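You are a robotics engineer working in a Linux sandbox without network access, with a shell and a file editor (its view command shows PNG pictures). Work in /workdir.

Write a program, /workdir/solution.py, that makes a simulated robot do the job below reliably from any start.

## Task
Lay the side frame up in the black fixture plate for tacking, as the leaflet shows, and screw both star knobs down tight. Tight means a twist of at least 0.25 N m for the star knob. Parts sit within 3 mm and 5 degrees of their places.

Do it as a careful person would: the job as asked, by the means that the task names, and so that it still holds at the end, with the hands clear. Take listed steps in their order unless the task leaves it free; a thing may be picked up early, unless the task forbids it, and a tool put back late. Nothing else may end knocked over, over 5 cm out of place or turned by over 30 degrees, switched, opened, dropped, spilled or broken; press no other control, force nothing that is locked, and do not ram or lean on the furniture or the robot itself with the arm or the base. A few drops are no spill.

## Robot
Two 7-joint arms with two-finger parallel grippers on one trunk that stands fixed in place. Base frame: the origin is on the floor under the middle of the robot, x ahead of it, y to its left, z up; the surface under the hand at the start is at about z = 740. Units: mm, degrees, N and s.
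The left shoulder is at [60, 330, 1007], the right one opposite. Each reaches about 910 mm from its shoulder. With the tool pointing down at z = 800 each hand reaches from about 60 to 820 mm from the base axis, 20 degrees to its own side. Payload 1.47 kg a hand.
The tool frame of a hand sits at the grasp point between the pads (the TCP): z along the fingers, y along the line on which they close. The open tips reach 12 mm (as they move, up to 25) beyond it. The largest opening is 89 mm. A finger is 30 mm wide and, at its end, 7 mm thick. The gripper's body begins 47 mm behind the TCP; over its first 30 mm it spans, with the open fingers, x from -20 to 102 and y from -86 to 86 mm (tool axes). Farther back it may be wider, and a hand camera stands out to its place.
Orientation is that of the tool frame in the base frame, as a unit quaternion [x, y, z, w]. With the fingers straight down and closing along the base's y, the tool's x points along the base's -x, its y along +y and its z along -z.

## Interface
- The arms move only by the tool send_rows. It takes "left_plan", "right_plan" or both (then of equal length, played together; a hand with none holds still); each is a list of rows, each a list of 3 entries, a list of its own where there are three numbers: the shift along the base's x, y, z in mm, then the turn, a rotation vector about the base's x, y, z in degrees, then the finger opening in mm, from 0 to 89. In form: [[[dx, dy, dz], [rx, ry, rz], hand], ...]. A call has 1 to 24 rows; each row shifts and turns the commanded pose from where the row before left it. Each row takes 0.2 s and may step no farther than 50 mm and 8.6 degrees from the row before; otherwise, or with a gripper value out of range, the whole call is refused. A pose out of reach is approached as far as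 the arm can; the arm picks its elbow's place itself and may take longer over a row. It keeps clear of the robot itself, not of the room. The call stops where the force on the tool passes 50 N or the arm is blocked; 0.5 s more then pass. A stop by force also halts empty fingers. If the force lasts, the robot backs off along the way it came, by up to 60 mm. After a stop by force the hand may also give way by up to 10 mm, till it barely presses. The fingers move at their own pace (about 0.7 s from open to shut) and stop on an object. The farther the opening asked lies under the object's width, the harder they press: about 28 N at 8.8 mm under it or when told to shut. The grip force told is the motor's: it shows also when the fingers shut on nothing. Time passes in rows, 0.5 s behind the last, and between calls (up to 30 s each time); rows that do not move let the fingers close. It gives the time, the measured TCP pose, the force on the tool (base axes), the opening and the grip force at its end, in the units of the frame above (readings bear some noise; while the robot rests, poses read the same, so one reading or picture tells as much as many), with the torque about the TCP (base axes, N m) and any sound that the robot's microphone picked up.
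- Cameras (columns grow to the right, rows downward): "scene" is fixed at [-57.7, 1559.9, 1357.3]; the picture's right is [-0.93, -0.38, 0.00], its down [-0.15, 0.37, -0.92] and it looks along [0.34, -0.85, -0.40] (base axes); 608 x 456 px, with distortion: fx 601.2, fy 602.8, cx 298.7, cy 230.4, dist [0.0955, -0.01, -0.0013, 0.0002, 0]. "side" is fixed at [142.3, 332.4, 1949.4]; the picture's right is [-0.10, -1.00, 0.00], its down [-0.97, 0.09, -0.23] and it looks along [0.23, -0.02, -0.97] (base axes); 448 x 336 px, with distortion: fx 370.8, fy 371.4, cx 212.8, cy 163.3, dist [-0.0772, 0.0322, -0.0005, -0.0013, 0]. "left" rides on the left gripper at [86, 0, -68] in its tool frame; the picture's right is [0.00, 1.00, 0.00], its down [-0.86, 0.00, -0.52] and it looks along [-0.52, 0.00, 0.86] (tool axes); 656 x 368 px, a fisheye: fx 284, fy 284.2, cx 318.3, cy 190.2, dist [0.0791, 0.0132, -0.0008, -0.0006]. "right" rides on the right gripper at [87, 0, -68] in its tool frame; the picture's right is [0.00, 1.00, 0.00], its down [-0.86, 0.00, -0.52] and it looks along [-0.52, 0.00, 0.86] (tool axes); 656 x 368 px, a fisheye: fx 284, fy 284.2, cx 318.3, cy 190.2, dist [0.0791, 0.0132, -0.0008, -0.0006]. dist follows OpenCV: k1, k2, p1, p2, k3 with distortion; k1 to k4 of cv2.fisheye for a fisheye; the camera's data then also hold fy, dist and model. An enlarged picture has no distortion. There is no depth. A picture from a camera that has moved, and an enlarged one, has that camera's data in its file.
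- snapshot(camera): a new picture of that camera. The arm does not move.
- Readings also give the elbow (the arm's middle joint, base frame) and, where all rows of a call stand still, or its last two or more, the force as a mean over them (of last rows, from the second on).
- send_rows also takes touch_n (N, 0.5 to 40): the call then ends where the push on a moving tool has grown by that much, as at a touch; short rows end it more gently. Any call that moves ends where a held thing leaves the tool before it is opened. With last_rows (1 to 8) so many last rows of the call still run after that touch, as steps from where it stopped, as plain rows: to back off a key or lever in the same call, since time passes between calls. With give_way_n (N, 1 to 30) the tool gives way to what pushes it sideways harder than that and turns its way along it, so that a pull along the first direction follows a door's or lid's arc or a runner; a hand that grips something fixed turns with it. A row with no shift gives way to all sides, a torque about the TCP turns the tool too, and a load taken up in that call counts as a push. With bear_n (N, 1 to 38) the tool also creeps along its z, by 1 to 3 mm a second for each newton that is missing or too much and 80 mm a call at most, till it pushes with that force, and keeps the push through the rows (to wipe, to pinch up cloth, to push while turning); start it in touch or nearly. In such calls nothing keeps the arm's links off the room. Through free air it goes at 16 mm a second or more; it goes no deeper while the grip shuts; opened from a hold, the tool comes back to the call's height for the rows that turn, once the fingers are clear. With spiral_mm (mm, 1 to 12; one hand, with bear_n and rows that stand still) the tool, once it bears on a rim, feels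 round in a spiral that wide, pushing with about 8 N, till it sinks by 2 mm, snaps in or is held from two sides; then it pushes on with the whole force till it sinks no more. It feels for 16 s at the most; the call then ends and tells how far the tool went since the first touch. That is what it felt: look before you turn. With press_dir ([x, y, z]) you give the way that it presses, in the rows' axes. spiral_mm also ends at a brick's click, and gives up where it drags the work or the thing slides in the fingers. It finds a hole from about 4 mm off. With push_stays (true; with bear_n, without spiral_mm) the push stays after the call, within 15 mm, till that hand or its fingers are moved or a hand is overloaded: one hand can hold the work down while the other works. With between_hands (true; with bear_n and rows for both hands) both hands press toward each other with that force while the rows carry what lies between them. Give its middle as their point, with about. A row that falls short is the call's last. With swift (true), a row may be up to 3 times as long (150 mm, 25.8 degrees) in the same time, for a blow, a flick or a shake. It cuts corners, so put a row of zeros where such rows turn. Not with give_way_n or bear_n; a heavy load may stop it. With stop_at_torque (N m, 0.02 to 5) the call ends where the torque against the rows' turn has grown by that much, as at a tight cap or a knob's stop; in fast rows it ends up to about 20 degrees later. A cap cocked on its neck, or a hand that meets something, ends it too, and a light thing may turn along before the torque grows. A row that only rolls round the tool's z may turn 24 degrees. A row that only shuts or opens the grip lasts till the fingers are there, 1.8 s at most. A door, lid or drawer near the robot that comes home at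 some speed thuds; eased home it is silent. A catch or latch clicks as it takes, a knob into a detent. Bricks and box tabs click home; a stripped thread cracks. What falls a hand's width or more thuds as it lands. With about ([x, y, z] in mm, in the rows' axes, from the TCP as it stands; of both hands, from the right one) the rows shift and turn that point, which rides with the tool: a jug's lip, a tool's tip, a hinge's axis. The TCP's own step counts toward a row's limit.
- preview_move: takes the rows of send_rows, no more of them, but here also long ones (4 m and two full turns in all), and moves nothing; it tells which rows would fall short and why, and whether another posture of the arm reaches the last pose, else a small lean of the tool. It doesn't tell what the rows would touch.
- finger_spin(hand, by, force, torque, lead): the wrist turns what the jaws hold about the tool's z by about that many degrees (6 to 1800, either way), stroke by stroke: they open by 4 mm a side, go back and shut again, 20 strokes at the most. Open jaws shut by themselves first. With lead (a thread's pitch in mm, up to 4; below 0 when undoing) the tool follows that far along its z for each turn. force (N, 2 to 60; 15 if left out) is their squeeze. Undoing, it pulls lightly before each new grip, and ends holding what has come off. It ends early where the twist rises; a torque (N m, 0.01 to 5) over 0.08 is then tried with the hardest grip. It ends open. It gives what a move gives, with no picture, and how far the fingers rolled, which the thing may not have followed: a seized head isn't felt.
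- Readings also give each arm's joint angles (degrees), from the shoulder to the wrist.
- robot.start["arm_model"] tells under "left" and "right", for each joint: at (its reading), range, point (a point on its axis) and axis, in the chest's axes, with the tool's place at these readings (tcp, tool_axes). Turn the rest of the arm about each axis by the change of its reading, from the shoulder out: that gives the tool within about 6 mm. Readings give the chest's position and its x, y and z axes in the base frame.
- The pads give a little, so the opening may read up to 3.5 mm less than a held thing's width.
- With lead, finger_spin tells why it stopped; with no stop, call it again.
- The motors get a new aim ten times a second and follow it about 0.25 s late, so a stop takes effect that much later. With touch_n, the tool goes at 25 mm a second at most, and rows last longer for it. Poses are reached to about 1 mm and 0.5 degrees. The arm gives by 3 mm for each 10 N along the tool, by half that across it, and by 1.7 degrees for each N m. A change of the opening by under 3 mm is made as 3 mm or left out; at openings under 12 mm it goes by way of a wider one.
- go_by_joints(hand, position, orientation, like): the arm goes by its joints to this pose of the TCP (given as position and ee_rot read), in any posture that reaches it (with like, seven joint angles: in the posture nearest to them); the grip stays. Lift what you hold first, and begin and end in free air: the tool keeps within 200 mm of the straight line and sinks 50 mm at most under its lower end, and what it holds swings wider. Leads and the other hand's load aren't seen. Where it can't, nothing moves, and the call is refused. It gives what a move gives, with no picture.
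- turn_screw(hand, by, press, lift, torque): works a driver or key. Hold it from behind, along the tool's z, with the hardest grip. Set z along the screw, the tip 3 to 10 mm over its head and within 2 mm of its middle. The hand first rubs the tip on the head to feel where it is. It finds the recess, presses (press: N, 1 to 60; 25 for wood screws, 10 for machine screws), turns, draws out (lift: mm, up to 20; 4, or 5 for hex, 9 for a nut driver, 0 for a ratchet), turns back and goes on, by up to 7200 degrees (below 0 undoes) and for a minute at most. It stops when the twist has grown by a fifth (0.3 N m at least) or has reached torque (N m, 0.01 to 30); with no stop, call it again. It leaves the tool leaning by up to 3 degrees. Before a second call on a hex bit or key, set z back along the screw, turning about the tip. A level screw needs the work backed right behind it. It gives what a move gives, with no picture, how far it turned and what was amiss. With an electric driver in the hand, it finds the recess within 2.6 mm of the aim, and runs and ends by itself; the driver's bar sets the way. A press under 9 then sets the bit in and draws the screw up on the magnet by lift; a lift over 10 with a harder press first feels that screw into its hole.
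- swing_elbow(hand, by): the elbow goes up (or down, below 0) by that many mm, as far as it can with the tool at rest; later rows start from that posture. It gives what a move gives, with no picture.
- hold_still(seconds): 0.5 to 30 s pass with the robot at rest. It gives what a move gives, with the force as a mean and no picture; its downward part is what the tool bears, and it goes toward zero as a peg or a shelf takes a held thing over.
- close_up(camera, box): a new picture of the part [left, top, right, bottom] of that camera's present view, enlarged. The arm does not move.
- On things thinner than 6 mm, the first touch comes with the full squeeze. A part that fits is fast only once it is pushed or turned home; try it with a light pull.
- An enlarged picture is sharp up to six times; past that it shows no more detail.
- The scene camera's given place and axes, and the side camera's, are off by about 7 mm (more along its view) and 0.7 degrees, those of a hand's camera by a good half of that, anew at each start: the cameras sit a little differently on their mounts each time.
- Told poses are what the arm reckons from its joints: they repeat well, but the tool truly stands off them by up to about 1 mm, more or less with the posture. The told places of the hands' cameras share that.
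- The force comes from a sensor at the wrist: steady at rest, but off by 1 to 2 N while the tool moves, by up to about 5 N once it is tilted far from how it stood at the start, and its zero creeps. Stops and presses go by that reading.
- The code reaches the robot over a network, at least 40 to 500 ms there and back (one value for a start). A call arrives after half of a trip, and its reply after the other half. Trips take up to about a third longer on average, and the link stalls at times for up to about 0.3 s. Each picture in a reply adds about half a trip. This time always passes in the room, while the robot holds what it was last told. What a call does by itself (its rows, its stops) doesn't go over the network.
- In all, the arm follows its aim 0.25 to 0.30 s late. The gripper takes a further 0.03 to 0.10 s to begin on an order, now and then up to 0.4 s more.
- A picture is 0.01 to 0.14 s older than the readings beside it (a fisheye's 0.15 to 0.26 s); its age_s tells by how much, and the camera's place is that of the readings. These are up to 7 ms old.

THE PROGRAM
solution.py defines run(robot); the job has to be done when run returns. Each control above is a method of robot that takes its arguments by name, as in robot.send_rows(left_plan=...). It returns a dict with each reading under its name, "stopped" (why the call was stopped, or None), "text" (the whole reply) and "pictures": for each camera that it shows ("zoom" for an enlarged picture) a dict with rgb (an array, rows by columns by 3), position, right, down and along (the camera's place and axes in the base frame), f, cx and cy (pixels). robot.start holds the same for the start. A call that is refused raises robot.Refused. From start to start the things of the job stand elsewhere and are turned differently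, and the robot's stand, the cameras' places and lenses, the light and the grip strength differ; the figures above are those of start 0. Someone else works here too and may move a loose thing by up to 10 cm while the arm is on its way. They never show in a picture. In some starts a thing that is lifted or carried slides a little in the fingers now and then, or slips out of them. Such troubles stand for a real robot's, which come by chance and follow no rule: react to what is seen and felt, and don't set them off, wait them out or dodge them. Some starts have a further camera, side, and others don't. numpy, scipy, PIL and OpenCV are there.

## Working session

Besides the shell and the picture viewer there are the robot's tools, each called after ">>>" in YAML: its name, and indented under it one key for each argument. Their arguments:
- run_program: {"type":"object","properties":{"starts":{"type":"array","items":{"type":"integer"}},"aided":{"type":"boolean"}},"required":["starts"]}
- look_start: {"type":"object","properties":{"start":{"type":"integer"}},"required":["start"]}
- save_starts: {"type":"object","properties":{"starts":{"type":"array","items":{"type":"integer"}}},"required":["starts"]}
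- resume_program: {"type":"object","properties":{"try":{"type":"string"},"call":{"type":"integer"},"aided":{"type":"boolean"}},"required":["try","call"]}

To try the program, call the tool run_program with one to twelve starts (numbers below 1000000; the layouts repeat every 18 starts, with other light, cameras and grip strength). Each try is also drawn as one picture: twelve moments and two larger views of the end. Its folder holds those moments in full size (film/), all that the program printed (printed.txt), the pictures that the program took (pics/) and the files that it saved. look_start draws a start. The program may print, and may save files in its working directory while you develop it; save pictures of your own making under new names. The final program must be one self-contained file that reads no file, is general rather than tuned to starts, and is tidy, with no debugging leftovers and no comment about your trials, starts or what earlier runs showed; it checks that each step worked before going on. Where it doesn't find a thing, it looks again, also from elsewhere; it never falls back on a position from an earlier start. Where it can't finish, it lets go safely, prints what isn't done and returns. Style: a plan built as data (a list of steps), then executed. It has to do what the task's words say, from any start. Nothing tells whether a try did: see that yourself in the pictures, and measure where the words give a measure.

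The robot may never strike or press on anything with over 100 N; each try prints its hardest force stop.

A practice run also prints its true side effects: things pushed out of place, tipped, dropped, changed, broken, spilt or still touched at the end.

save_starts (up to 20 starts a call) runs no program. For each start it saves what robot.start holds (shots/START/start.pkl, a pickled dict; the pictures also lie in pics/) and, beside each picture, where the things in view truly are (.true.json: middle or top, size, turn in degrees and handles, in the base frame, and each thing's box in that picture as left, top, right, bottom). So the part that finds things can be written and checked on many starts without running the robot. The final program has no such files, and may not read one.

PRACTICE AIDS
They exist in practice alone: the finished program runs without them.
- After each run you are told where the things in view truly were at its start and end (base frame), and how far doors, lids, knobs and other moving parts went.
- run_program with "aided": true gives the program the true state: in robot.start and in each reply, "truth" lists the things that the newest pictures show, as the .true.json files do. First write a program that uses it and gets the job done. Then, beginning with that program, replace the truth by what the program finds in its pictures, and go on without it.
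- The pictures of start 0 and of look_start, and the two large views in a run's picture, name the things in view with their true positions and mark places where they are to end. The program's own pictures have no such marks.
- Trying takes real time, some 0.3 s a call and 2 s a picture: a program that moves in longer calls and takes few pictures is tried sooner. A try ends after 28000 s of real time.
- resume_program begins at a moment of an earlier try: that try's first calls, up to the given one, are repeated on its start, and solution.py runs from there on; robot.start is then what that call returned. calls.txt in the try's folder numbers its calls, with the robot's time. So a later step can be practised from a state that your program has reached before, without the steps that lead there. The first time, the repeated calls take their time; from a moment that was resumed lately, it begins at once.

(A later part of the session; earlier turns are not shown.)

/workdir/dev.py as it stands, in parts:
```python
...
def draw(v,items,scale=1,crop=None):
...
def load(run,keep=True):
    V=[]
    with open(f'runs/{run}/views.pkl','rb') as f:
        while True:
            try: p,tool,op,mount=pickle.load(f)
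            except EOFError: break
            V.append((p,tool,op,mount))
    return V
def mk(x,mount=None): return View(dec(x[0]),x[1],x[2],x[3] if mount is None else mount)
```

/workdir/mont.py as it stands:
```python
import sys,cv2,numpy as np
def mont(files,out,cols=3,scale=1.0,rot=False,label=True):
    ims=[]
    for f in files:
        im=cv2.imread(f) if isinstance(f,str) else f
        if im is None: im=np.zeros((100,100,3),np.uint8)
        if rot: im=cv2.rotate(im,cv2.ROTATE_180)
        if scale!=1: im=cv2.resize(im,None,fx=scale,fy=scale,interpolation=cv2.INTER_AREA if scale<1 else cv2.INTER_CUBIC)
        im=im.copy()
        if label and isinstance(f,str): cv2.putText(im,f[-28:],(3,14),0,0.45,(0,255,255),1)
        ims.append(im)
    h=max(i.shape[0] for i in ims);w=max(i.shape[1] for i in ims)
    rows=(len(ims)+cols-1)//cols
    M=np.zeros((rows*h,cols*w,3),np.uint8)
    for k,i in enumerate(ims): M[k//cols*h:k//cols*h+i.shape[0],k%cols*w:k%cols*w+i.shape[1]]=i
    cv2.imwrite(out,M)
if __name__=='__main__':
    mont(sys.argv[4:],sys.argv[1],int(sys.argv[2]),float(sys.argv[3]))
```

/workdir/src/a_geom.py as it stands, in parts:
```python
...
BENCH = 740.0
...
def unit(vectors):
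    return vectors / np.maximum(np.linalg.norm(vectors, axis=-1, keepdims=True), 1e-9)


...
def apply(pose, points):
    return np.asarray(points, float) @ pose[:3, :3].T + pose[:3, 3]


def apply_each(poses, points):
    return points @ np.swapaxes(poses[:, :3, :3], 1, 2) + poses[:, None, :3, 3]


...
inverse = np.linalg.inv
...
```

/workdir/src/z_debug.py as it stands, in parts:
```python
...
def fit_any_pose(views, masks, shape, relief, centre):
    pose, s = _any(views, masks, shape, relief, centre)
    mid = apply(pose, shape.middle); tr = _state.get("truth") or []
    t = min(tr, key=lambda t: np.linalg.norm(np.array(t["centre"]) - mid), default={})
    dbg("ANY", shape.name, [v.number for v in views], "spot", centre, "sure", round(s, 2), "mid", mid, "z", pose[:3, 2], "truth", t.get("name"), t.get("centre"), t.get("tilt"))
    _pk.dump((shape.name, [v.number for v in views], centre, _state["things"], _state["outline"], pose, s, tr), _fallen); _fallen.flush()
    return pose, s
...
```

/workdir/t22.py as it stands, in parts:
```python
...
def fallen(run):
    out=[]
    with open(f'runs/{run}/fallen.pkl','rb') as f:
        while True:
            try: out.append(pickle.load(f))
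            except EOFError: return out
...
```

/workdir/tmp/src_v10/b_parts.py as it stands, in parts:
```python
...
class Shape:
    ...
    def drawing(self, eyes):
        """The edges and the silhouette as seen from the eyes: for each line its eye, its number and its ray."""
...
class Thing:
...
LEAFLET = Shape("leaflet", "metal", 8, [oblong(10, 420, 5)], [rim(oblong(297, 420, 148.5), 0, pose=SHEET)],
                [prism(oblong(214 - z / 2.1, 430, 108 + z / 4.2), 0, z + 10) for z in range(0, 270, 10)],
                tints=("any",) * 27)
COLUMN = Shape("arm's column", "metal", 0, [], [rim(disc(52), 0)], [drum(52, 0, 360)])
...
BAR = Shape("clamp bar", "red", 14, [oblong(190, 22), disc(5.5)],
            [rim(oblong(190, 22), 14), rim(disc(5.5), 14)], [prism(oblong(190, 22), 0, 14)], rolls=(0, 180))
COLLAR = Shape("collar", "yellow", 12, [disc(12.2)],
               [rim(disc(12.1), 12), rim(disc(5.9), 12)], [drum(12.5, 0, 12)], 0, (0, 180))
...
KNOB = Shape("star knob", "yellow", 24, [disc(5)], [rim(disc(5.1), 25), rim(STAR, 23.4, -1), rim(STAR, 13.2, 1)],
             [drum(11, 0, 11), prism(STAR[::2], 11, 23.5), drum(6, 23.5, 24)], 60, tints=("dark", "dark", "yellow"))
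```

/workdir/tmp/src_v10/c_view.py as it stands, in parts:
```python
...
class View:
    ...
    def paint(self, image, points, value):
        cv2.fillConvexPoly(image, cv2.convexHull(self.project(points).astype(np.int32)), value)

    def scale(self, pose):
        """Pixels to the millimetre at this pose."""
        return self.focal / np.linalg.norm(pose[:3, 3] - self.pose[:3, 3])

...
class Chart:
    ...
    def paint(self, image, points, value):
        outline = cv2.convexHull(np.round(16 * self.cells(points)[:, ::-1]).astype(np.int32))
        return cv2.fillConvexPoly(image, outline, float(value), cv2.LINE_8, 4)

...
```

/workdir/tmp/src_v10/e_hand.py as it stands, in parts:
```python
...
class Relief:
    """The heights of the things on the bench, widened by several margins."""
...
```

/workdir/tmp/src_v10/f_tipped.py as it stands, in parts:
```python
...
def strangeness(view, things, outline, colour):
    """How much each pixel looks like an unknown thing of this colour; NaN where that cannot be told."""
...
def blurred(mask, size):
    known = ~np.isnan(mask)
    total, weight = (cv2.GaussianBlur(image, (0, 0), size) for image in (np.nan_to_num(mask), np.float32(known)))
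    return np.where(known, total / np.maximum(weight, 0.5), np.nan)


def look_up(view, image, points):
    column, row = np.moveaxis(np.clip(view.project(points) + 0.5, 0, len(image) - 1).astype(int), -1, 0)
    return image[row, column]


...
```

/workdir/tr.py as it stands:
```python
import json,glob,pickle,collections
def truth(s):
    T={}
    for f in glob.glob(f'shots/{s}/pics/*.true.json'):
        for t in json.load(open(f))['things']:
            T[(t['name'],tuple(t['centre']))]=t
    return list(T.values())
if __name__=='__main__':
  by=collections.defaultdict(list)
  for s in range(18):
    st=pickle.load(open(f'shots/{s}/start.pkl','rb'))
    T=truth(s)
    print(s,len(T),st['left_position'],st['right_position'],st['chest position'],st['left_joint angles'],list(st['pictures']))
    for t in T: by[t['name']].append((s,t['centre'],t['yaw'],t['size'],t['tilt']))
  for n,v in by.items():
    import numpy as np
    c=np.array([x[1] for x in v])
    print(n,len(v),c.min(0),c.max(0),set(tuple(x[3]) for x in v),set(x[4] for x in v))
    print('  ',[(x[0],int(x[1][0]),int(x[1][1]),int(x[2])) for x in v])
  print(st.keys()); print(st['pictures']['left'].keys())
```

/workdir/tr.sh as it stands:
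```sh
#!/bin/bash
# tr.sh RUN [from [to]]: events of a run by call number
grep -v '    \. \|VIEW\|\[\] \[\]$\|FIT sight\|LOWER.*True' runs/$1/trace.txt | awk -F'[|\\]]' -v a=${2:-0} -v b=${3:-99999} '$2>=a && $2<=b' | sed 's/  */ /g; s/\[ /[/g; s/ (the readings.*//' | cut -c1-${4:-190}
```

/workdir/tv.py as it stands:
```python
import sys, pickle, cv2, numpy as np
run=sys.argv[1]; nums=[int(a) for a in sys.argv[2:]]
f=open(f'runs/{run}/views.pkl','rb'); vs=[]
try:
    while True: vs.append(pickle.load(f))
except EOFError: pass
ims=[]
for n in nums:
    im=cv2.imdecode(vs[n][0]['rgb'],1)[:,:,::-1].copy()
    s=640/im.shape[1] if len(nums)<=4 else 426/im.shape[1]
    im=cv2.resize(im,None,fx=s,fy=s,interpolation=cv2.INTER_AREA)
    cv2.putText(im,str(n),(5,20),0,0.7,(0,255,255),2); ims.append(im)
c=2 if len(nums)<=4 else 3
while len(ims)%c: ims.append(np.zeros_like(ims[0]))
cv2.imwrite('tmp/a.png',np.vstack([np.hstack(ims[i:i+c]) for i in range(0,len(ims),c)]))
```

>>> resume_program:
  try: "045_start146"
  call: 533

```text
start 146: the program ran to its end; ended at 5027 s after 1760 calls; force stops 0; side effects: none; picture: runs/046_start146/film.png
truly, at the start (base frame, mm): locating pin middle [360.0, 42.0, 782.0], turned 161.0 degrees; corner gusset middle [262.0, 514.0, 751.0], turned -99.0 degrees; locating pin middle [567.0, 41.0, 782.0], turned -155.0 degrees; corner gusset middle [390.0, 492.0, 751.0], turned -71.0 degrees; locating pin middle [413.0, -221.0, 782.0], turned -1.0 degrees; corner gusset middle [576.0, 514.0, 751.0], turned -110.0 degrees; locating pin middle [635.0, -171.0, 782.0], turned -29.0 degrees; corner gusset middle [233.0, 237.0, 751.0], turned -35.0 degrees; short cross tube middle [214.0, 35.0, 760.0], turned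 85.0 degrees; short cross tube middle [289.0, -43.0, 760.0], turned 92.0 degrees; short cross tube middle [318.0, -295.0, 760.0], turned 7.0 degrees; drilled rail middle [475.0, 608.0, 760.0], turned 0.0 degrees; clamp bar middle [423.0, -92.0, 747.0], turned -83.0 degrees; thrust collar middle [320.0, 330.0, 746.0], turned -2.0 degrees; drilled rail middle [456.0, 693.0, 760.0], turned -5.0 degrees; clamp bar middle [482.0, -53.0, 747.0], turned -91.0 degrees
truly, at the end (base frame, mm): locating pin middle [535.0, 390.0, 789.0], turned -156.0 degrees; corner gusset middle [515.0, 130.0, 824.0], turned -90.0 degrees; locating pin middle [375.0, 390.0, 789.0], turned -177.0 degrees; corner gusset middle [395.0, 369.0, 824.0], turned 90.0 degrees; locating pin middle [535.0, 110.0, 789.0], turned 29.0 degrees; corner gusset middle [515.0, 370.0, 824.0], turned 0.0 degrees; locating pin middle [375.0, 110.0, 789.0], turned -29.0 degrees; corner gusset middle [395.0, 129.0, 824.0], turned -180.0 degrees; short cross tube middle [456.0, 250.0, 793.0], turned -180.0 degrees; short cross tube middle [454.0, 390.0, 793.0], turned -180.0 degrees; short cross tube middle [455.0, 110.0, 793.0], turned 0.0 degrees; drilled rail middle [536.0, 250.0, 793.0], turned -90.0 degrees; clamp bar middle [455.0, 312.0, 820.0], turned 0.0 degrees; thrust collar middle [455.0, 312.0, 833.0], turned 13.0 degrees; drilled rail middle [375.0, 250.0, 793.0], turned -90.0 degrees; clamp bar middle [455.0, 188.0, 820.0], turned 0.0 degrees
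collar (0, 62): the collar was dropped into the frame for a test
collar (0, 62): the right hand does not reach
collar (0, -62): no collar can be taken
collar (0, -62): the fingers did not shut on the collar
collar (0, -62): no collar can be taken
collar (0, -62): no collar can be taken
collar (0, -62): no collar can be taken
collar (0, -62): no collar can be taken
collar (0, -62): no collar can be taken
collar (0, -62): no collar can be taken
collar (0, -62): no collar can be taken
collar (0, -62): no collar can be taken
collar (0, -62): no collar can be taken
collar (0, -62): no collar can be taken
collar (0, -62): no collar can be taken
collar (0, -62): no collar can be taken
collar (0, -62): no collar can be taken
Stopped: too many tries at the collar (0, -62). Not done: collar (0, -62), star knob (0, 62), star knob (0, -62), gusset (80, 140), gusset (80, -140), gusset (-80, 140), gusset (-80, -140)
```

```bash
cd /workdir; ./tr.sh 046_start146 | grep -v 'SPOT.*None\|SHORT\|FIND collar \[\]' | head -50
```

```text
[1249|12] FIND collar [(320.0, 329.0, -0.0), (212.0, -63.0, -0.0)] [0.94, 0.75]
[1249|12] FIND star knob [(282.0, 121.0, 5.0), (265.0, 350.0, 34.0)] [0.96, 0.86, 0.21, 0.2]
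[1249|12] RESUMED {}
[1249|12] STEP collar (0, 62)
[1262|16] FIT refit COLLAR view 3 d [0.5 0.02 0. 0. 0. 0. ] sup [0.94 1. ]
[1262|16] MOVE collar left direct 1.6 pick [212.9 -62.8 767.4 105. 0. ] 36 put [454.6 311.6 854.4 164.8 0. ] 36
[1268|18] FIT refit COLLAR view 4 d [-0.17 -0.39 0. 0. 0. 0. ] sup [0.71 1. ]
[1286|26] INJECTED into cell collar [425.1 285.8 884.6 164.7 0. ]
[1286|26] TROUBLE the collar was dropped into the frame for a test
[1307|38] SPOT collar [5, 6, 7] [409.1 281.8 790. ]
[1324|48] ANY collar [8, 9, 10, 11] spot [409.1 281.8 790. ] sure 0.34 mid [403.89 278.78 817.84] z [-0.77 -0.14 0.63] truth None None None
[1324|48] ANY collar [8, 9, 10, 11] spot [409.1 281.8 790. ] sure 0.35 mid [403.45 279.17 818.1 ] z [-0.79 -0.07 0.61] truth None None None
[1349|58] STRUCK collar [320.1 329.3 740. -0. 0. ]
[1373|70] FIND collar [(320.0, 329.0, -0.0)] [0.92]
[1576|171] TROUBLE the right hand does not reach
[1576|171] DRIVE the right hand does not reach goal [242.2 213.4 1007.4 -108.5 31. ] n 15 [71.45 -0.3 0. 123.11 0.01 26.18 -0.01]
[1580|174] TROUBLE the right hand does not reach
[1580|174] DRIVE the right hand does not reach goal [221.5 229.9 1007.4 -148.5 31. ] n 24 [80.58 6.69 0. 110.44 -32.6 46.3 68.56]
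[1803|273] FIT refit COLLAR view 72 d [-1.25 1.57 0. 0. 0. 0. ] sup [0.98 1. ]
[1803|273] MOVE collar right direct 25.9 pick [308.4 330.9 770.9 180. 19. ] 36 put [444.5 308. 857.9 -150. 19. ] 36
[1837|276] TROUBLE the right hand does not reach
[1837|276] DRIVE the right hand does not reach goal [308.4 330.9 825.9 180. 19. ] n 8 [74.56 53.13 0. 63.42 -21.26 59.98 84.74]
[1865|278] FIT refit COLLAR view 73 d [0.34 0.34 0. 0. 0. 0. ] sup [0.96 1. ]
[1865|278] MOVE collar right direct 29.2 pick [308.7 331.2 770.9 -0. 19. ] 36 put [444.5 308. 857.9 30. 19. ] 36
[1890|280] FIT refit COLLAR view 74 d [0.94 -0.66 0. 0. 0. 0. ] sup [0.54 1. ]
[1922|295] STEP collar (0, -62)
[1931|303] SPOT collar [76, 77, 78] [414.19 281.27 800. ]
[1961|317] ANY collar [79, 80, 81, 82] spot [414.19 281.27 800. ] sure 0.35 mid [403.4 279.08 818.09] z [-0.79 -0.06 0.61] truth None None None
[1961|317] ANY collar [79, 80, 81, 82] spot [414.19 281.27 800. ] sure 0.35 mid [403.92 278.91 817.2 ] z [-0.16 -0.74 0.65] truth None None None
[1961|317] TIPPED collar [404.9 283.4 813.3 128.9 49.4] z [-0.16 -0.74 0.65] [79, 80, 81, 82]
[1961|317] DRAG collar left [404.9 283.4 813.3 128.9 49.4] to [434.9 283.4 813.3 128.9 49.4] tool [403.9 278.9 854.9 180. 0. ]
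[2013|334] SPOT collar [83, 84, 85] [407.92 282.91 790. ]
[2030|344] ANY collar [86, 87, 88, 89] spot [407.92 282.91 790. ] sure 0.35 mid [403.92 279.36 818.03] z [-0.79 -0.07 0.61] truth None None None
[2030|344] ANY collar [86, 87, 88, 89] spot [407.92 282.91 790. ] sure 0.35 mid [403.43 279.94 817.75] z [-0.78 0.04 0.63] truth None None None
[2030|344] TIPPED collar [408.1 279.7 814. -121.9 50.9] z [-0.78 0.04 0.63] [86, 87, 88, 89]
[2030|344] DRAG collar left [408.1 279.7 814. -121.9 50.9] to [438.1 279.7 814. -121.9 50.9] tool [403.4 279.9 855.8 180. 0. ]
[2081|361] SPOT collar [90, 91, 92] [407.43 283.94 790. ]
[2098|371] ANY collar [93, 94, 95, 96] spot [407.43 283.94 790. ] sure 0.35 mid [403.28 279.44 818.15] z [-0.8 -0.01 0.61] truth None None None
[2098|371] ANY collar [93, 94, 95, 96] spot [407.43 283.94 790. ] sure 0.35 mid [403.28 279.72 818.22] z [-0.79 0.01 0.61] truth None None None
[2352|494] TROUBLE the right hand does not reach
[2352|494] DRIVE the right hand does not reach goal [242.2 213.4 1007.4 -108.5 31. ] n 15 [71.45 -0.3 0. 123.11 0.01 26.18 -0.01]
[2356|497] TROUBLE the right hand does not reach
[2356|497] DRIVE the right hand does not reach goal [221.5 229.9 1007.4 -148.5 31. ] n 24 [80.58 6.69 0. 110.44 -32.6 46.3 68.56]
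[2551|593] TROUBLE no collar can be taken
[2570|603] SPOT collar [157, 158, 159] [402.19 285.27 780. ]
[2599|618] ANY collar [160, 161, 162, 163] spot [402.19 285.27 780. ] sure 0.4 mid [401.08 277.93 821.14] z [-0.91 -0. 0.42] truth None None None
[2599|618] ANY collar [160, 161, 162, 163] spot [402.19 285.27 780. ] sure 0.4 mid [401.21 277.48 821.16] z [-0.89 -0.01 0.45] truth None None None
[2599|618] TIPPED collar [406.5 278. 818.6 -22.4 65. ] z [-0.91 -0. 0.42] [160, 161, 162, 163]
[2599|618] MOVE collar left ASIDE 68.4 pick [411.6 278.1 843.7 90.3 25. ] 18 put [434.9 505.7 772.7 120. 40. ] 23
[2632|625] TROUBLE the fingers did not shut on the collar
```

```bash
cd /workdir && grep -c . runs/046_start146/trace.txt; grep 'TAKE_BACK\|no collar' runs/046_start146/trace.txt | head -20; grep -n 'def rescue' runs/046_start146/solution.py; python3 tv.py 046_start146 8 9 10 11
```

```text
2318
[2551|593] TROUBLE no collar can be taken
[3126|868] TROUBLE no collar can be taken
[3621|1104] TAKE_BACK 2 collar (0, 62)
[4761|1656] TROUBLE no collar can be taken
[5003|1760] TROUBLE no collar can be taken
[5003|1760] TAKE_BACK 2 None
[5003|1760] TROUBLE no collar can be taken
[5003|1760] TAKE_BACK 2 None
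[5003|1760] TROUBLE no collar can be taken
[5003|1760] TAKE_BACK 2 None
[5003|1760] TROUBLE no collar can be taken
[5003|1760] TAKE_BACK 2 None
[5003|1760] TROUBLE no collar can be taken
[5003|1760] TAKE_BACK 2 None
[5003|1760] TROUBLE no collar can be taken
[5003|1760] TAKE_BACK 2 None
[5003|1760] TROUBLE no collar can be taken
[5003|1760] TAKE_BACK 2 None
[5003|1760] TROUBLE no collar can be taken
[5003|1760] TAKE_BACK 2 None
1859:    def rescue(self, step):
```

View /workdir/tmp/a.png

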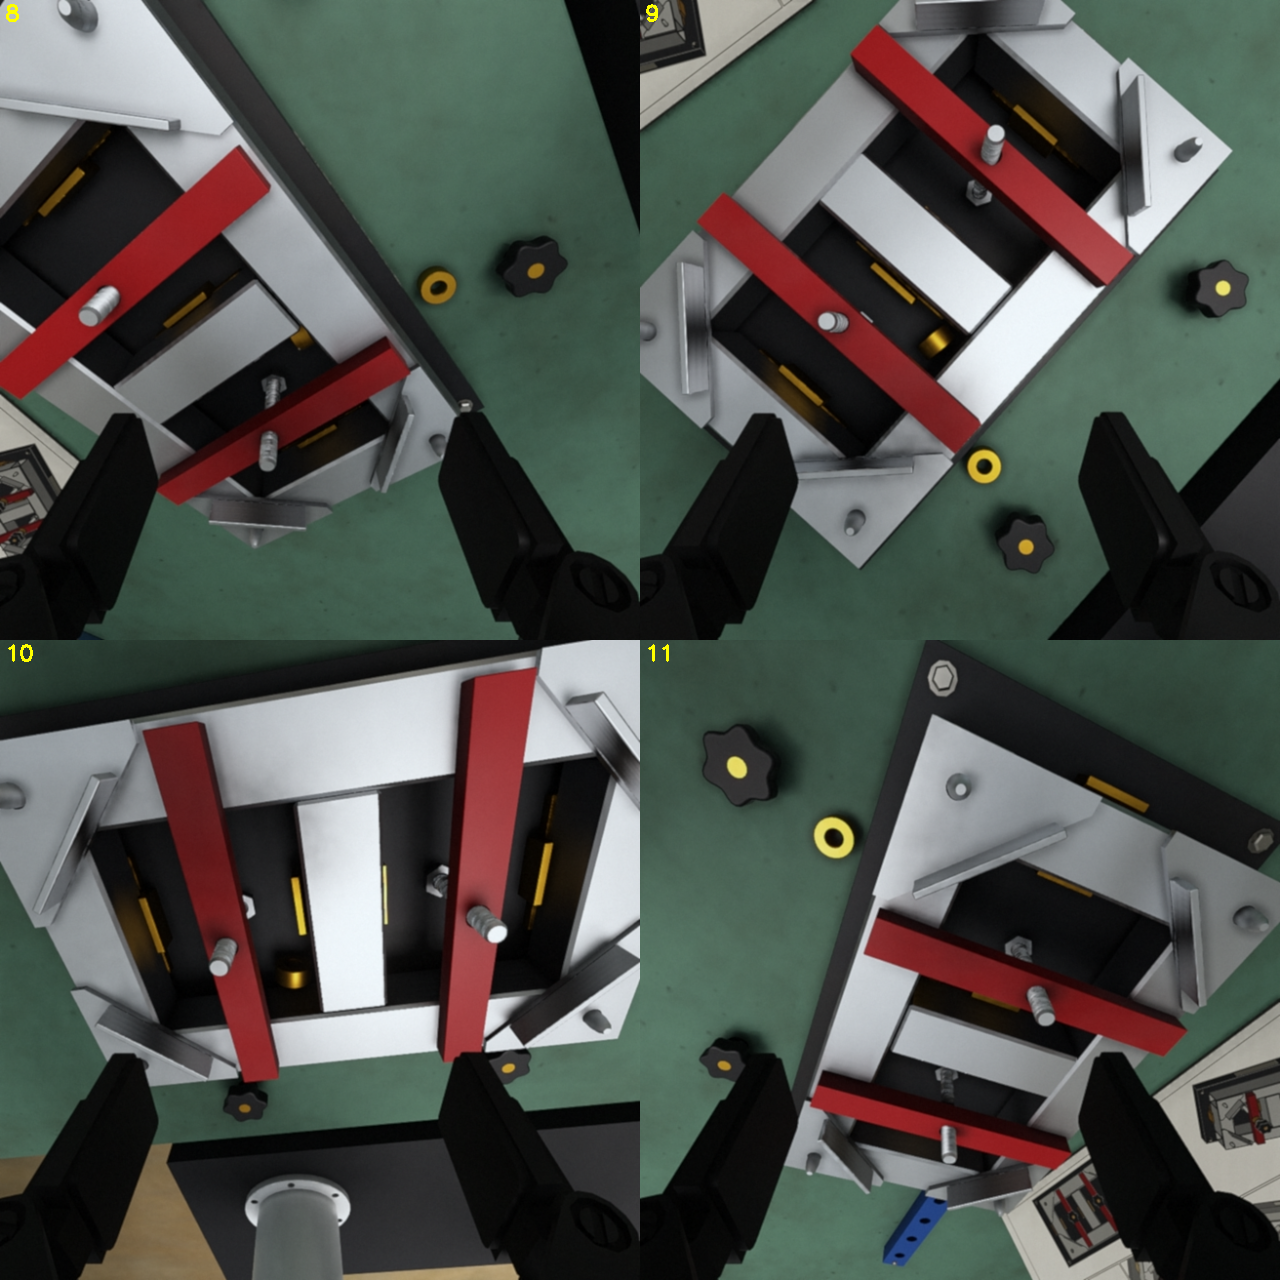

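```bash
cd /workdir && sed -n '1,/^def fit/p' src/c_view.py; cat dev.py; python3 - <<'EOF'
import pickle,glob
n=0
for f in sorted(glob.glob('/workdir/runs/*/fallen.pkl')):
    out=[]
    with open(f,'rb') as h:
        while True:
            try: out.append(pickle.load(h))
            except Exception: break
    if out: print(f.split('/')[3], len(out)//2, [(o[0][:6], round(o[6],2)) for o in out[::2]][:7])
EOF
```

```text
# ---------------------------------------------------------------- pictures

EYE = frame(86, 0, -68)
GREEN = np.float32([80, 125, 100])


def fingertip(opening):
    """How far the tips reach beyond the TCP."""
    return np.interp(opening, [0, 20, 40, 60, 75, 89], [24.5, 25.2, 24, 21, 17, 12])


def gripper(opening):
    """The hand as boxes in the tool frame: fingers, links and body, then four that its camera cannot see."""
    tip, half = fingertip(opening), opening / 2
    steps = [(30, 7, 0, 9), (30, 13, 9, 40), (30, 18, 40, 48)]
    steps += [(30 if k < 2 else 16, 18 + (34 - opening / 9) * (k + 1) / 4, 48 + (4 + opening / 21) * k, 90)
              for k in range(4)]
    boxes = [prism(oblong(wide, thick, 0, side * (half + thick / 2)), tip - back, tip - front)
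             for side in (1, -1) for wide, thick, front, back in steps]
    return boxes + [prism(oblong(60, 104, 5), -120, -47),
                    prism(oblong(30, 50, 83), -100, -64), prism(oblong(76, 50, 73), -110, -76),
                    prism(oblong(30, 70, -42), -120, -80), prism(oblong(100, 100), -290, -120)]


def ramp(value, low, high):
    return np.clip((value - low) / (high - low), 0, 1)


def chroma(rgb):
    """The green channel, between the logarithms of red and of blue over it."""
    r, g, b = np.moveaxis(rgb, 2, 0)
    return np.log(r / g), g, np.log(b / g)


def sample(image, pixels):
    pixels = pixels.astype(np.float32)
    return cv2.remap(image, pixels[..., 0], pixels[..., 1], cv2.INTER_LINEAR)


class View:
    """An enlarged picture of a hand camera, with the place that it was taken from."""

    def __init__(self, picture, tool, opening, mount):
        self.rgb = picture["rgb"]
        self.focal, self.centre = picture["f"], np.array([picture["cx"], picture["cy"]])
        self.told = frame(*picture["position"])
        axes = np.transpose([picture["right"], picture["down"], picture["along"]])
        self.told[:3, :3] = Rotation.from_matrix(axes).as_matrix()
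        self.tool, self.opening = tool, opening
        self.tone = cv2.GaussianBlur(16 * np.sqrt(np.float32(self.rgb) + 4), (0, 0), 0.8)
        self.remount(mount)

    def remount(self, mount):
        """Applies the error of the camera's seat on the hand, and masks the hand out."""
        self.pose = self.mounted(mount)
        clear = np.pad(np.ones(np.subtract(self.rgb.shape[:2], 8), np.float32), 4)
        for box in gripper(self.opening)[:-4]:
            self.paint(clear, apply(self.tool, np.c_[box[:, :2], np.maximum(box[:, 2], -70)]), 0)
        self.clear = clear

    def mounted(self, mount):
        eye = self.tool @ EYE
        return eye @ nudge(mount) @ inverse(eye) @ self.told

    def project(self, points, pose=None):
        pose = self.pose if pose is None else pose
        local = (points - pose[:3, 3]) @ pose[:3, :3]
        return local[..., :2] / np.maximum(local[..., 2:], 5) * self.focal + self.centre

    def paint(self, image, points, value):
        cv2.fillConvexPoly(image, cv2.convexHull(self.project(points).astype(np.int32)), value)

    def scale(self, pose):
        """Pixels to the millimetre at this pose."""
        return self.focal / np.linalg.norm(pose[:3, 3] - self.pose[:3, 3])

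    def trace(self, edges):
        """The edges' pixels, their normals in the picture, and which of them are in sight."""
        pixels = self.project(edges[:, 0])
        tangents = unit(self.project(edges[:, 0] + 0.1 * edges[:, 1]) - pixels)
        shown = in_sight(edges, self.pose[:3, 3]) & (sample(self.clear, pixels[None])[0] > 0.9)
        return pixels, tangents[:, ::-1] * [1, -1], shown

    def match(self, edges, reach):
        """The pixels to which the edges snap within reach, their normals, and which were found."""
        pixels, normals, shown = self.trace(edges)
        steps = np.arange(-reach - 1, reach + 1.1, 0.5)
        lines = pixels[:, None] + steps[:, None] * normals[:, None]
        profile = sum(sample(self.tone, lines + k * normals[:, None, ::-1] * [1, -1]) for k in (-1.5, 0, 1.5))
        slope, steps = np.linalg.norm(profile[:, 2:] - profile[:, :-2], axis=2) / 3, steps[1:-1]
        best = np.argmax((slope * np.exp(-0.5 * (steps / reach) ** 2))[:, 1:-1], axis=1) + 1
        before, peak, after = (slope[np.arange(len(best)), best + k] for k in (-1, 0, 1))
        found = shown & (peak >= before) & (peak >= after) & (peak > 5)
        offset = steps[best] + 0.25 * found * (before - after) / np.minimum(before - 2 * peak + after, -1e-6)
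        return pixels + offset[:, None] * normals, normals, found

    def contrast(self, edges, poses):
        """How well the edges lie on the picture's own, for each of many poses."""
        pixels = self.project(apply_each(poses, edges[:, 0]))
        _, normals, shown = self.trace(moved(poses[len(poses) // 2], edges))
        slope = np.linalg.norm(sample(self.tone, pixels + 1.5 * normals)
                               - sample(self.tone, pixels - 1.5 * normals), axis=2)
        return np.sum(slope / (slope + 30) * (sample(self.clear, pixels) > 0.9) * shown, axis=1)

    @cached_property
    def masks(self):
        """Soft masks of the colours, after balancing the picture on the green bench."""
        rgb = cv2.GaussianBlur(np.float32(self.rgb), (0, 0), 0.8) + 6
        glare = ramp(rgb[..., :2].min(axis=2), 235, 255)
        r, g, b = chroma(rgb)
        bench = (r + b < -0.33) & (r < -0.08) & (b < -0.02) & (b > -0.45) & (g > 45)
        if bench.mean() > 0.02:
            tint = GREEN / np.median(rgb[bench], axis=0)
            r, g, b = chroma(rgb * (tint + (tint[1] - tint) * ramp(rgb.min(axis=2, keepdims=True), 215, 250)))
        grey = ramp(r, -0.30, -0.18) * ramp(r, 0.28, 0.18) * ramp(b, -0.40, -0.28) * ramp(b, 0.32, 0.2)
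        masks = {"metal": grey * ramp(g, 85, 125),
                 "red": ramp(r, 0.2, 0.36) * ramp(g * np.exp(r), 40, 60) * ramp(b, -0.5, -0.3),
                 "yellow": ramp(b - 0.3 * glare, -0.35, -0.6) * ramp(r, -0.3, -0.15) * ramp(g, 50, 80),
                 "dark": ramp(g, 85, 60) * ramp(r, -0.28, -0.16) * ramp(r, 0.3, 0.2),
                 "blue": ramp(b, 0.25, 0.45),
                 "green": ramp(r, -0.22, -0.32) * ramp(b, 0.1, -0.02),
                 "lit": ramp(g, 45, 75),
                 "glare": glare}
        return {colour: np.uint8(255 * mask) for colour, mask in masks.items()}

    def mask(self, colour):
        return self.masks[colour] / np.float32(255)


def fit(views, edges, pose, spread):
import pickle,glob,sys,time
for f in sorted(glob.glob('/workdir/src/[a-y]_*.py')): exec(compile(open(f).read(),f,'exec'))
from mont import mont
from tr import truth
np.set_printoptions(precision=2,suppress=True,linewidth=160)
def dec(p):
    p=dict(p)
    if p['rgb'].ndim<3: p['rgb']=cv2.imdecode(p['rgb'],1)
    return p
def draw(v,items,scale=1,crop=None):
    im=cv2.resize(v.rgb.astype(np.uint8)[:,:,::-1],None,fx=scale,fy=scale,interpolation=cv2.INTER_CUBIC)
    for sh,pose in items:
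        e=moved(pose,sh.edges if hasattr(sh,'edges') else sh); px,_,shown=v.trace(e); q,_,found=v.match(e,3)
        ok=found&(np.linalg.norm(q-px,axis=1)<1.2)
        for u,s,o in zip(px,shown,ok):
            if s: cv2.circle(im,tuple(int(round(x)) for x in ((u+.5)*scale-.5)*8),7,(255,0,255) if o else (0,255,255),-1,cv2.LINE_AA,3)
    if crop:
        c=v.project(apply(items[0][1],[0,0,getattr(items[0][0],'level',0)]))*scale
        im=cv2.getRectSubPix(im,(crop,crop),tuple(map(float,c)))
    return im
def xyy(p): return np.array([p[0,3],p[1,3],p[2,3],heading(p)])
def load(run,keep=True):
    V=[]
    with open(f'runs/{run}/views.pkl','rb') as f:
        while True:
            try: p,tool,op,mount=pickle.load(f)
            except EOFError: break
            V.append((p,tool,op,mount))
    return V
def mk(x,mount=None): return View(dec(x[0]),x[1],x[2],x[3] if mount is None else mount)
018_start2 1 [('collar', np.float64(0.28))]
018_start3 1 [('star k', np.float64(0.5))]
018_start8 0 [('pin', np.float64(0.47))]
019_start13 11 [('gusset', np.float64(0.22)), ('gusset', np.float64(0.31)), ('gusset', np.float64(0.3)), ('gusset', np.float64(0.3)), ('gusset', np.float64(0.27)), ('gusset', np.float64(0.28)), ('gusset', np.float64(0.29))]
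019_start15 22 [('pin', np.float64(0.32)), ('pin', np.float64(0.23)), ('pin', np.float64(0.18)), ('pin', np.float64(0.21)), ('pin', np.float64(0.23)), ('pin', np.float64(0.25)), ('pin', np.float64(0.24))]
019_start16 3 [('pin', np.float64(0.38)), ('pin', np.float64(0.37)), ('pin', np.float64(0.34)), ('pin', np.float64(0.43))]
019_start17 5 [('pin', np.float64(0.51)), ('pin', np.float64(0.53)), ('pin', np.float64(0.23)), ('pin', np.float64(0.23)), ('pin', np.float64(0.53))]
021_start49 0 [('pin', np.float64(0.46))]
021_start50 1 [('pin', np.float64(0.47)), ('pin', np.float64(0.46))]
022_start42 1 [('pin', np.float64(0.52)), ('gusset', np.float64(0.5))]
022_start43 9 [('star k', np.float64(0.29)), ('star k', np.float64(0.36)), ('star k', np.float64(0.36)), ('star k', np.float64(0.38)), ('star k', np.float64(0.3)), ('star k', np.float64(0.37)), ('star k', np.float64(0.35))]
022_start51 7 [('pin', np.float64(0.51)), ('rail', np.float64(0.47)), ('rail', np.float64(0.49)), ('rail', np.float64(0.49)), ('rail', np.float64(0.49)), ('rail', np.float64(0.48)), ('rail', np.float64(0.49))]
022_start55 2 [('pin', np.float64(0.53)), ('cross ', np.float64(0.45))]
022_start57 1 [('gusset', np.float64(0.63)), ('gusset', np.float64(0.52))]
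022_start62 1 [('cross ', np.float64(0.6)), ('star k', np.float64(0.52))]
023_start40 10 [('pin', np.float64(0.35)), ('pin', np.float64(0.26)), ('pin', np.float64(0.24)), ('pin', np.float64(0.29)), ('pin', np.float64(0.31)), ('pin', np.float64(0.22)), ('pin', np.float64(0.25))]
023_start41 13 [('pin', np.float64(0.29)), ('pin', np.float64(0.19)), ('pin', np.float64(0.23)), ('pin', np.float64(0.25)), ('pin', np.float64(0.24)), ('pin', np.float64(0.28)), ('pin', np.float64(0.54))]
023_start45 18 [('pin', np.float64(0.36)), ('star k', np.float64(0.34)), ('star k', np.float64(0.35)), ('star k', np.float64(0.33)), ('star k', np.float64(0.34)), ('star k', np.float64(0.34)), ('star k', np.float64(0.34))]
023_start46 5 [('pin', np.float64(0.36)), ('pin', np.float64(0.5)), ('pin', np.float64(0.44)), ('gusset', np.float64(0.45)), ('star k', np.float64(0.42))]
023_start47 3 [('pin', np.float64(0.51)), ('pin', np.float64(0.52)), ('clamp ', np.float64(0.64))]
025_start39 2 [('cross ', np.float64(0.53)), ('cross ', np.float64(0.42))]
025_start44 18 [('clamp ', np.float64(0.41)), ('clamp ', np.float64(0.62)), ('clamp ', np.float64(0.59)), ('clamp ', np.float64(0.61)), ('clamp ', np.float64(0.58)), ('clamp ', np.float64(0.6)), ('clamp ', np.float64(0.61))]
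025_start45 6 [('star k', np.float64(0.38)), ('star k', np.float64(0.38)), ('star k', np.float64(0.32)), ('star k', np.float64(0.36)), ('star k', np.float64(0.35)), ('star k', np.float64(0.49))]
025_start48 2 [('pin', np.float64(0.54)), ('star k', np.float64(0.37))]
025_start53 298 [('cross ', np.float64(0.32)), ('cross ', np.float64(0.18)), ('gusset', np.float64(0.25)), ('pin', np.float64(0.21)), ('cross ', np.float64(0.14)), ('gusset', np.float64(0.24)), ('pin', np.float64(0.24))]
028_start111 2 [('pin', np.float64(0.55)), ('pin', np.float64(0.5))]
029_start113 3 [('pin', np.float64(0.58)), ('pin', np.float64(0.35)), ('pin', np.float64(0.42))]
029_start114 2 [('pin', np.float64(0.57)), ('pin', np.float64(0.4))]
029_start115 1 [('star k', np.float64(0.48))]
031_start125 4 [('pin', np.float64(0.5)), ('pin', np.float64(0.53)), ('gusset', np.float64(0.45)), ('rail', np.float64(0.45))]
041_start232 13 [('rail', np.float64(0.28)), ('rail', np.float64(0.44)), ('rail', np.float64(0.41)), ('rail', np.float64(0.52)), ('rail', np.float64(0.46)), ('rail', np.float64(0.47)), ('rail', np.float64(0.54))]
042_start129 1 [('rail', np.float64(0.56))]
042_start130 17 [('rail', np.float64(0.43)), ('rail', np.float64(0.46)), ('rail', np.float64(0.39)), ('rail', np.float64(0.4)), ('rail', np.float64(0.41)), ('rail', np.float64(0.45)), ('rail', np.float64(0.46))]
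042_start131 2 [('rail', np.float64(0.55)), ('rail', np.float64(0.46))]
042_start132 4 [('rail', np.float64(0.53)), ('rail', np.float64(0.47)), ('rail', np.float64(0.36)), ('collar', np.float64(0.64))]
042_start133 1 [('rail', np.float64(0.57))]
042_start134 6 [('rail', np.float64(0.49)), ('star k', np.float64(0.24)), ('star k', np.float64(0.3)), ('star k', np.float64(0.36)), ('star k', np.float64(0.25)), ('star k', np.float64(0.37))]
043_start135 1 [('rail', np.float64(0.58))]
043_start136 2 [('rail', np.float64(0.53)), ('rail', np.float64(0.57))]
043_start138 13 [('rail', np.float64(0.43)), ('rail', np.float64(0.46)), ('rail', np.float64(0.47)), ('rail', np.float64(0.47)), ('rail', np.float64(0.45)), ('rail', np.float64(0.46)), ('rail', np.float64(0.47))]
043_start139 1 [('rail', np.float64(0.49))]
043_start140 1 [('rail', np.float64(0.54))]
044_start145 1 [('rail', np.float64(0.54))]
045_start146 18 [('pin', np.float64(0.58)), ('pin', np.float64(0.51)), ('cross ', np.float64(0.47)), ('collar', np.float64(0.33)), ('collar', np.float64(0.37)), ('collar', np.float64(0.33)), ('collar', np.float64(0.33))]
045_start147 33 [('pin', np.float64(0.5)), ('pin', np.float64(0.36)), ('gusset', np.float64(0.56)), ('gusset', np.float64(0.55)), ('gusset', np.float64(0.55)), ('gusset', np.float64(0.56)), ('gusset', np.float64(0.56))]
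045_start148 2 [('rail', np.float64(0.45)), ('collar', np.float64(0.64))]
045_start149 13 [('rail', np.float64(0.26)), ('rail', np.float64(0.25)), ('rail', np.float64(0.31)), ('rail', np.float64(0.32)), ('rail', np.float64(0.28)), ('rail', np.float64(0.33)), ('rail', np.float64(0.25))]
045_start150 1 [('cross ', np.float64(0.62))]
045_start151 1 [('pin', np.float64(0.49))]
046_start146 12 [('collar', np.float64(0.34)), ('collar', np.float64(0.35)), ('collar', np.float64(0.35)), ('collar', np.float64(0.35)), ('collar', np.float64(0.4)), ('collar', np.float64(0.34)), ('collar', np.float64(0.34))]
```

```bash
cd /workdir && cat > t59.py <<'EOF'
# variants of the fallen-part fit on recorded cases
exec(open('/workdir/dev.py').read())
from multiprocessing import Pool
SH={v.name:v for v in list(globals().values()) if isinstance(v,Shape)}
def loadall(path):
    out=[]
    with open(path,'rb') as f:
        while True:
            try: out.append(pickle.load(f))
            except Exception: return out
def cover(view, things):
    heights = np.zeros(view.clear.shape, np.float32)
    solids = [s for t in things for s in t.solids if t.shape not in (LEAFLET, COLUMN)]
    for solid in sorted(solids, key=lambda s: s[:, 2].max()):
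        view.paint(heights, solid[solid[:, 2] > solid[:, 2].max() - 3], float(solid[:, 2].max()))
    return heights
MODE = {}
def outline_match(views, masks, shape, poses, depth):
    points, stretches, fronts, backs = np.moveaxis(shape.lines, 1, 0)
    borne, length, full = np.zeros((3, len(poses)))
    for view, mask in zip(views, masks):
        p, e, rays = shape.drawing(apply_each(inverse(poses), view.pose[None, :3, 3])[:, 0])
        normals = np.cross(stretches[e], rays)
        outward = depth * unit(normals) * np.sign(np.sum(normals * (fronts + backs)[e], axis=1, keepdims=True))
        sides = apply_each(poses[p], np.stack([points[e] - outward, points[e] + outward], axis=1))
        key = (id(mask), depth)
        image = np.dstack([blurred(mask, 0.6 * depth * view.scale(poses[0])), view.tone, view.clear, view.cover])
        values = look_up(view, image, sides)
        step, weight = values[:, 0] - values[:, 1], np.linalg.norm(normals, axis=1) * values[:, :, 4].min(axis=1)
        full += np.bincount(p, weight, len(poses))
        if MODE['occ']: weight = weight * (values[:, 0, 5] < sides[:, 0, 2] + 4)
        contrast = 1 - 30 / (30 + np.linalg.norm(step[:, 1:4], axis=1))
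        if MODE['edge']: contrast = contrast * (1 - MODE['edge'] * (abs(step[:, 5]) > 2))
        parting = np.where(shape.owners[e] < 0, 0.6 * contrast, np.nan_to_num(step[:, 0]))
        borne += np.bincount(p, (parting + contrast) / 2 * weight, len(poses))
        length += np.bincount(p, weight, len(poses))
    return borne, np.maximum(length, MODE['floor'] * full)
def prepare(run, k):
    V=load(run); name,nums,spot,things,outline,pose,s,tr=loadall(f'runs/{run}/fallen.pkl')[k]
    views=[mk(V[n]) for n in nums]; T=[Thing(SH[a],p) for a,p in things]; shape=SH[name]
    for v in views: v.cover = cover(v, T)
    masks=[strangeness(v,T,outline,shape.tints[0]) for v in views]
    return views, masks, shape, T, outline, spot, pose, s
def sheet(views, masks, shape, poses, path):
    rows=[np.hstack([draw(v,[(shape.lines,p)],1 if shape.radius>40 else 1.5,400 if shape.radius>40 else 240) for v in views]) for p in poses]
    cv2.imwrite(path,np.vstack(rows))
def case(a):
    run, k, modes = a
    views, masks, shape, T, outline, spot, pose, s = prepare(run, k)
    out=[f'{run} {k} {shape.name} was {apply(pose,shape.middle).round()} {pose[:3,2].round(1)} {s:.2f}']; poses=[pose]
    for m in modes:
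        MODE.update(m)
        relief=Relief([t for t in T if not (m.get('low') and t.shape in (BAR, COLLAR, KNOB) and t.pose[2,3] > BENCH + 50)],outline)
        p,s=fit_any_pose(views,masks,shape,relief,spot); poses.append(p)
        out.append(f'     {list(m.values())} {apply(p,shape.middle).round()} {p[:3,2].round(1)} {s:.2f}')
    sheet(views, masks, shape, poses, f'tmp/f_{run}_{k}.png')
    print('\n'.join(out),flush=True)
if __name__=='__main__':
    modes=eval(sys.argv[1])
    cases=[(c.split(':')[0],int(c.split(':')[1]),modes) for c in sys.argv[2:]]
    with Pool(2) as p: p.map(case,cases,1)
EOF
export OMP_NUM_THREADS=1 OPENBLAS_NUM_THREADS=1; time python3 t59.py "[dict(occ=1,edge=0,floor=.5,low=1),dict(occ=1,edge=1,floor=.5,low=1),dict(occ=1,edge=1,floor=.5,low=0)]" 046_start146:0 046_start146:2 046_start146:8 045_start146:6 045_start146:8 045_start147:2 045_start149:0 045_start149:6
```

```text
046_start146 0 collar was [404. 279. 818.] [-0.8 -0.1  0.6] 0.34
     [1, 0, 0.5, 1] [404. 279. 818.] [-0.8  0.   0.6] 0.34
     [1, 1, 0.5, 1] [408. 286. 777.] [ 1.  -0.2  0. ] 0.37
     [1, 1, 0.5, 0] [405. 288. 778.] [-0.  -0.9  0.4] 0.36
046_start146 2 collar was [403. 279. 818.] [-0.8 -0.1  0.6] 0.35
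     [1, 0, 0.5, 1] [404. 279. 817.] [-0.  -0.7  0.7] 0.35
     [1, 1, 0.5, 1] [406. 288. 778.] [-0.1 -0.9  0.4] 0.36
     [1, 1, 0.5, 0] [410. 288. 778.] [ 0.9 -0.5  0.1] 0.36
046_start146 8 collar was [401. 278. 821.] [-0.9 -0.   0.4] 0.40
     [1, 0, 0.5, 1] [401. 279. 821.] [-0.9  0.   0.4] 0.41
     [1, 1, 0.5, 1] [407. 283. 778.] [0.1 0.9 0.5] 0.40
     [1, 1, 0.5, 0] [407. 284. 778.] [0.2 0.9 0.4] 0.44
045_start146 6 collar was [455. 187. 833.] [-0.1  0.   1. ] 0.33
     [1, 0, 0.5, 1] [441. 209. 780.] [-0.5 -0.6  0.6] 0.42
     [1, 1, 0.5, 1] [438. 202. 779.] [1.  0.2 0. ] 0.42
     [1, 1, 0.5, 0] [438. 210. 777.] [ 0.9 -0.4  0. ] 0.42
045_start146 8 collar was [440. 211. 780.] [0.8 0.1 0.6] 0.37
     [1, 0, 0.5, 1] [436. 207. 777.] [ 0.4 -0.4  0.8] 0.38
     [1, 1, 0.5, 1] [432. 203. 780.] [-0.2  0.7  0.7] 0.35
     [1, 1, 0.5, 0] [437. 209. 777.] [ 0.5 -0.   0.9] 0.34
045_start147 2 pin was [479. 492. 748.] [-0.7 -0.7 -0.1] 0.36
     [1, 0, 0.5, 1] [481. 494. 752.] [0.7 0.7 0.1] 0.40
     [1, 1, 0.5, 1] [480. 492. 749.] [-0.7 -0.7 -0.1] 0.34
     [1, 1, 0.5, 0] [478. 491. 748.] [-0.7 -0.7 -0.1] 0.36
045_start149 0 rail was [590. 117. 809.] [-0.5 -0.1  0.9] 0.26
     [1, 0, 0.5, 1] [589. 222. 803.] [0.6 0.  0.8] 0.27
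     [1, 1, 0.5, 1] [506. 292. 793.] [0.  0.2 1. ] 0.27
     [1, 1, 0.5, 0] [504. 296. 795.] [-0.   0.2  1. ] 0.27
045_start149 6 rail was [590. 154. 799.] [0.5 0.  0.9] 0.32
     [1, 0, 0.5, 1] [513. 294. 799.] [-0.1  0.2  1. ] 0.23
     [1, 1, 0.5, 1] [459. 383. 785.] [-0.1  0.1  1. ] 0.23
     [1, 1, 0.5, 0] [456. 316. 786.] [-0.1  0.1  1. ] 0.22
real	1m26.097s
user	2m31.866s
sys	0m3.750s
```

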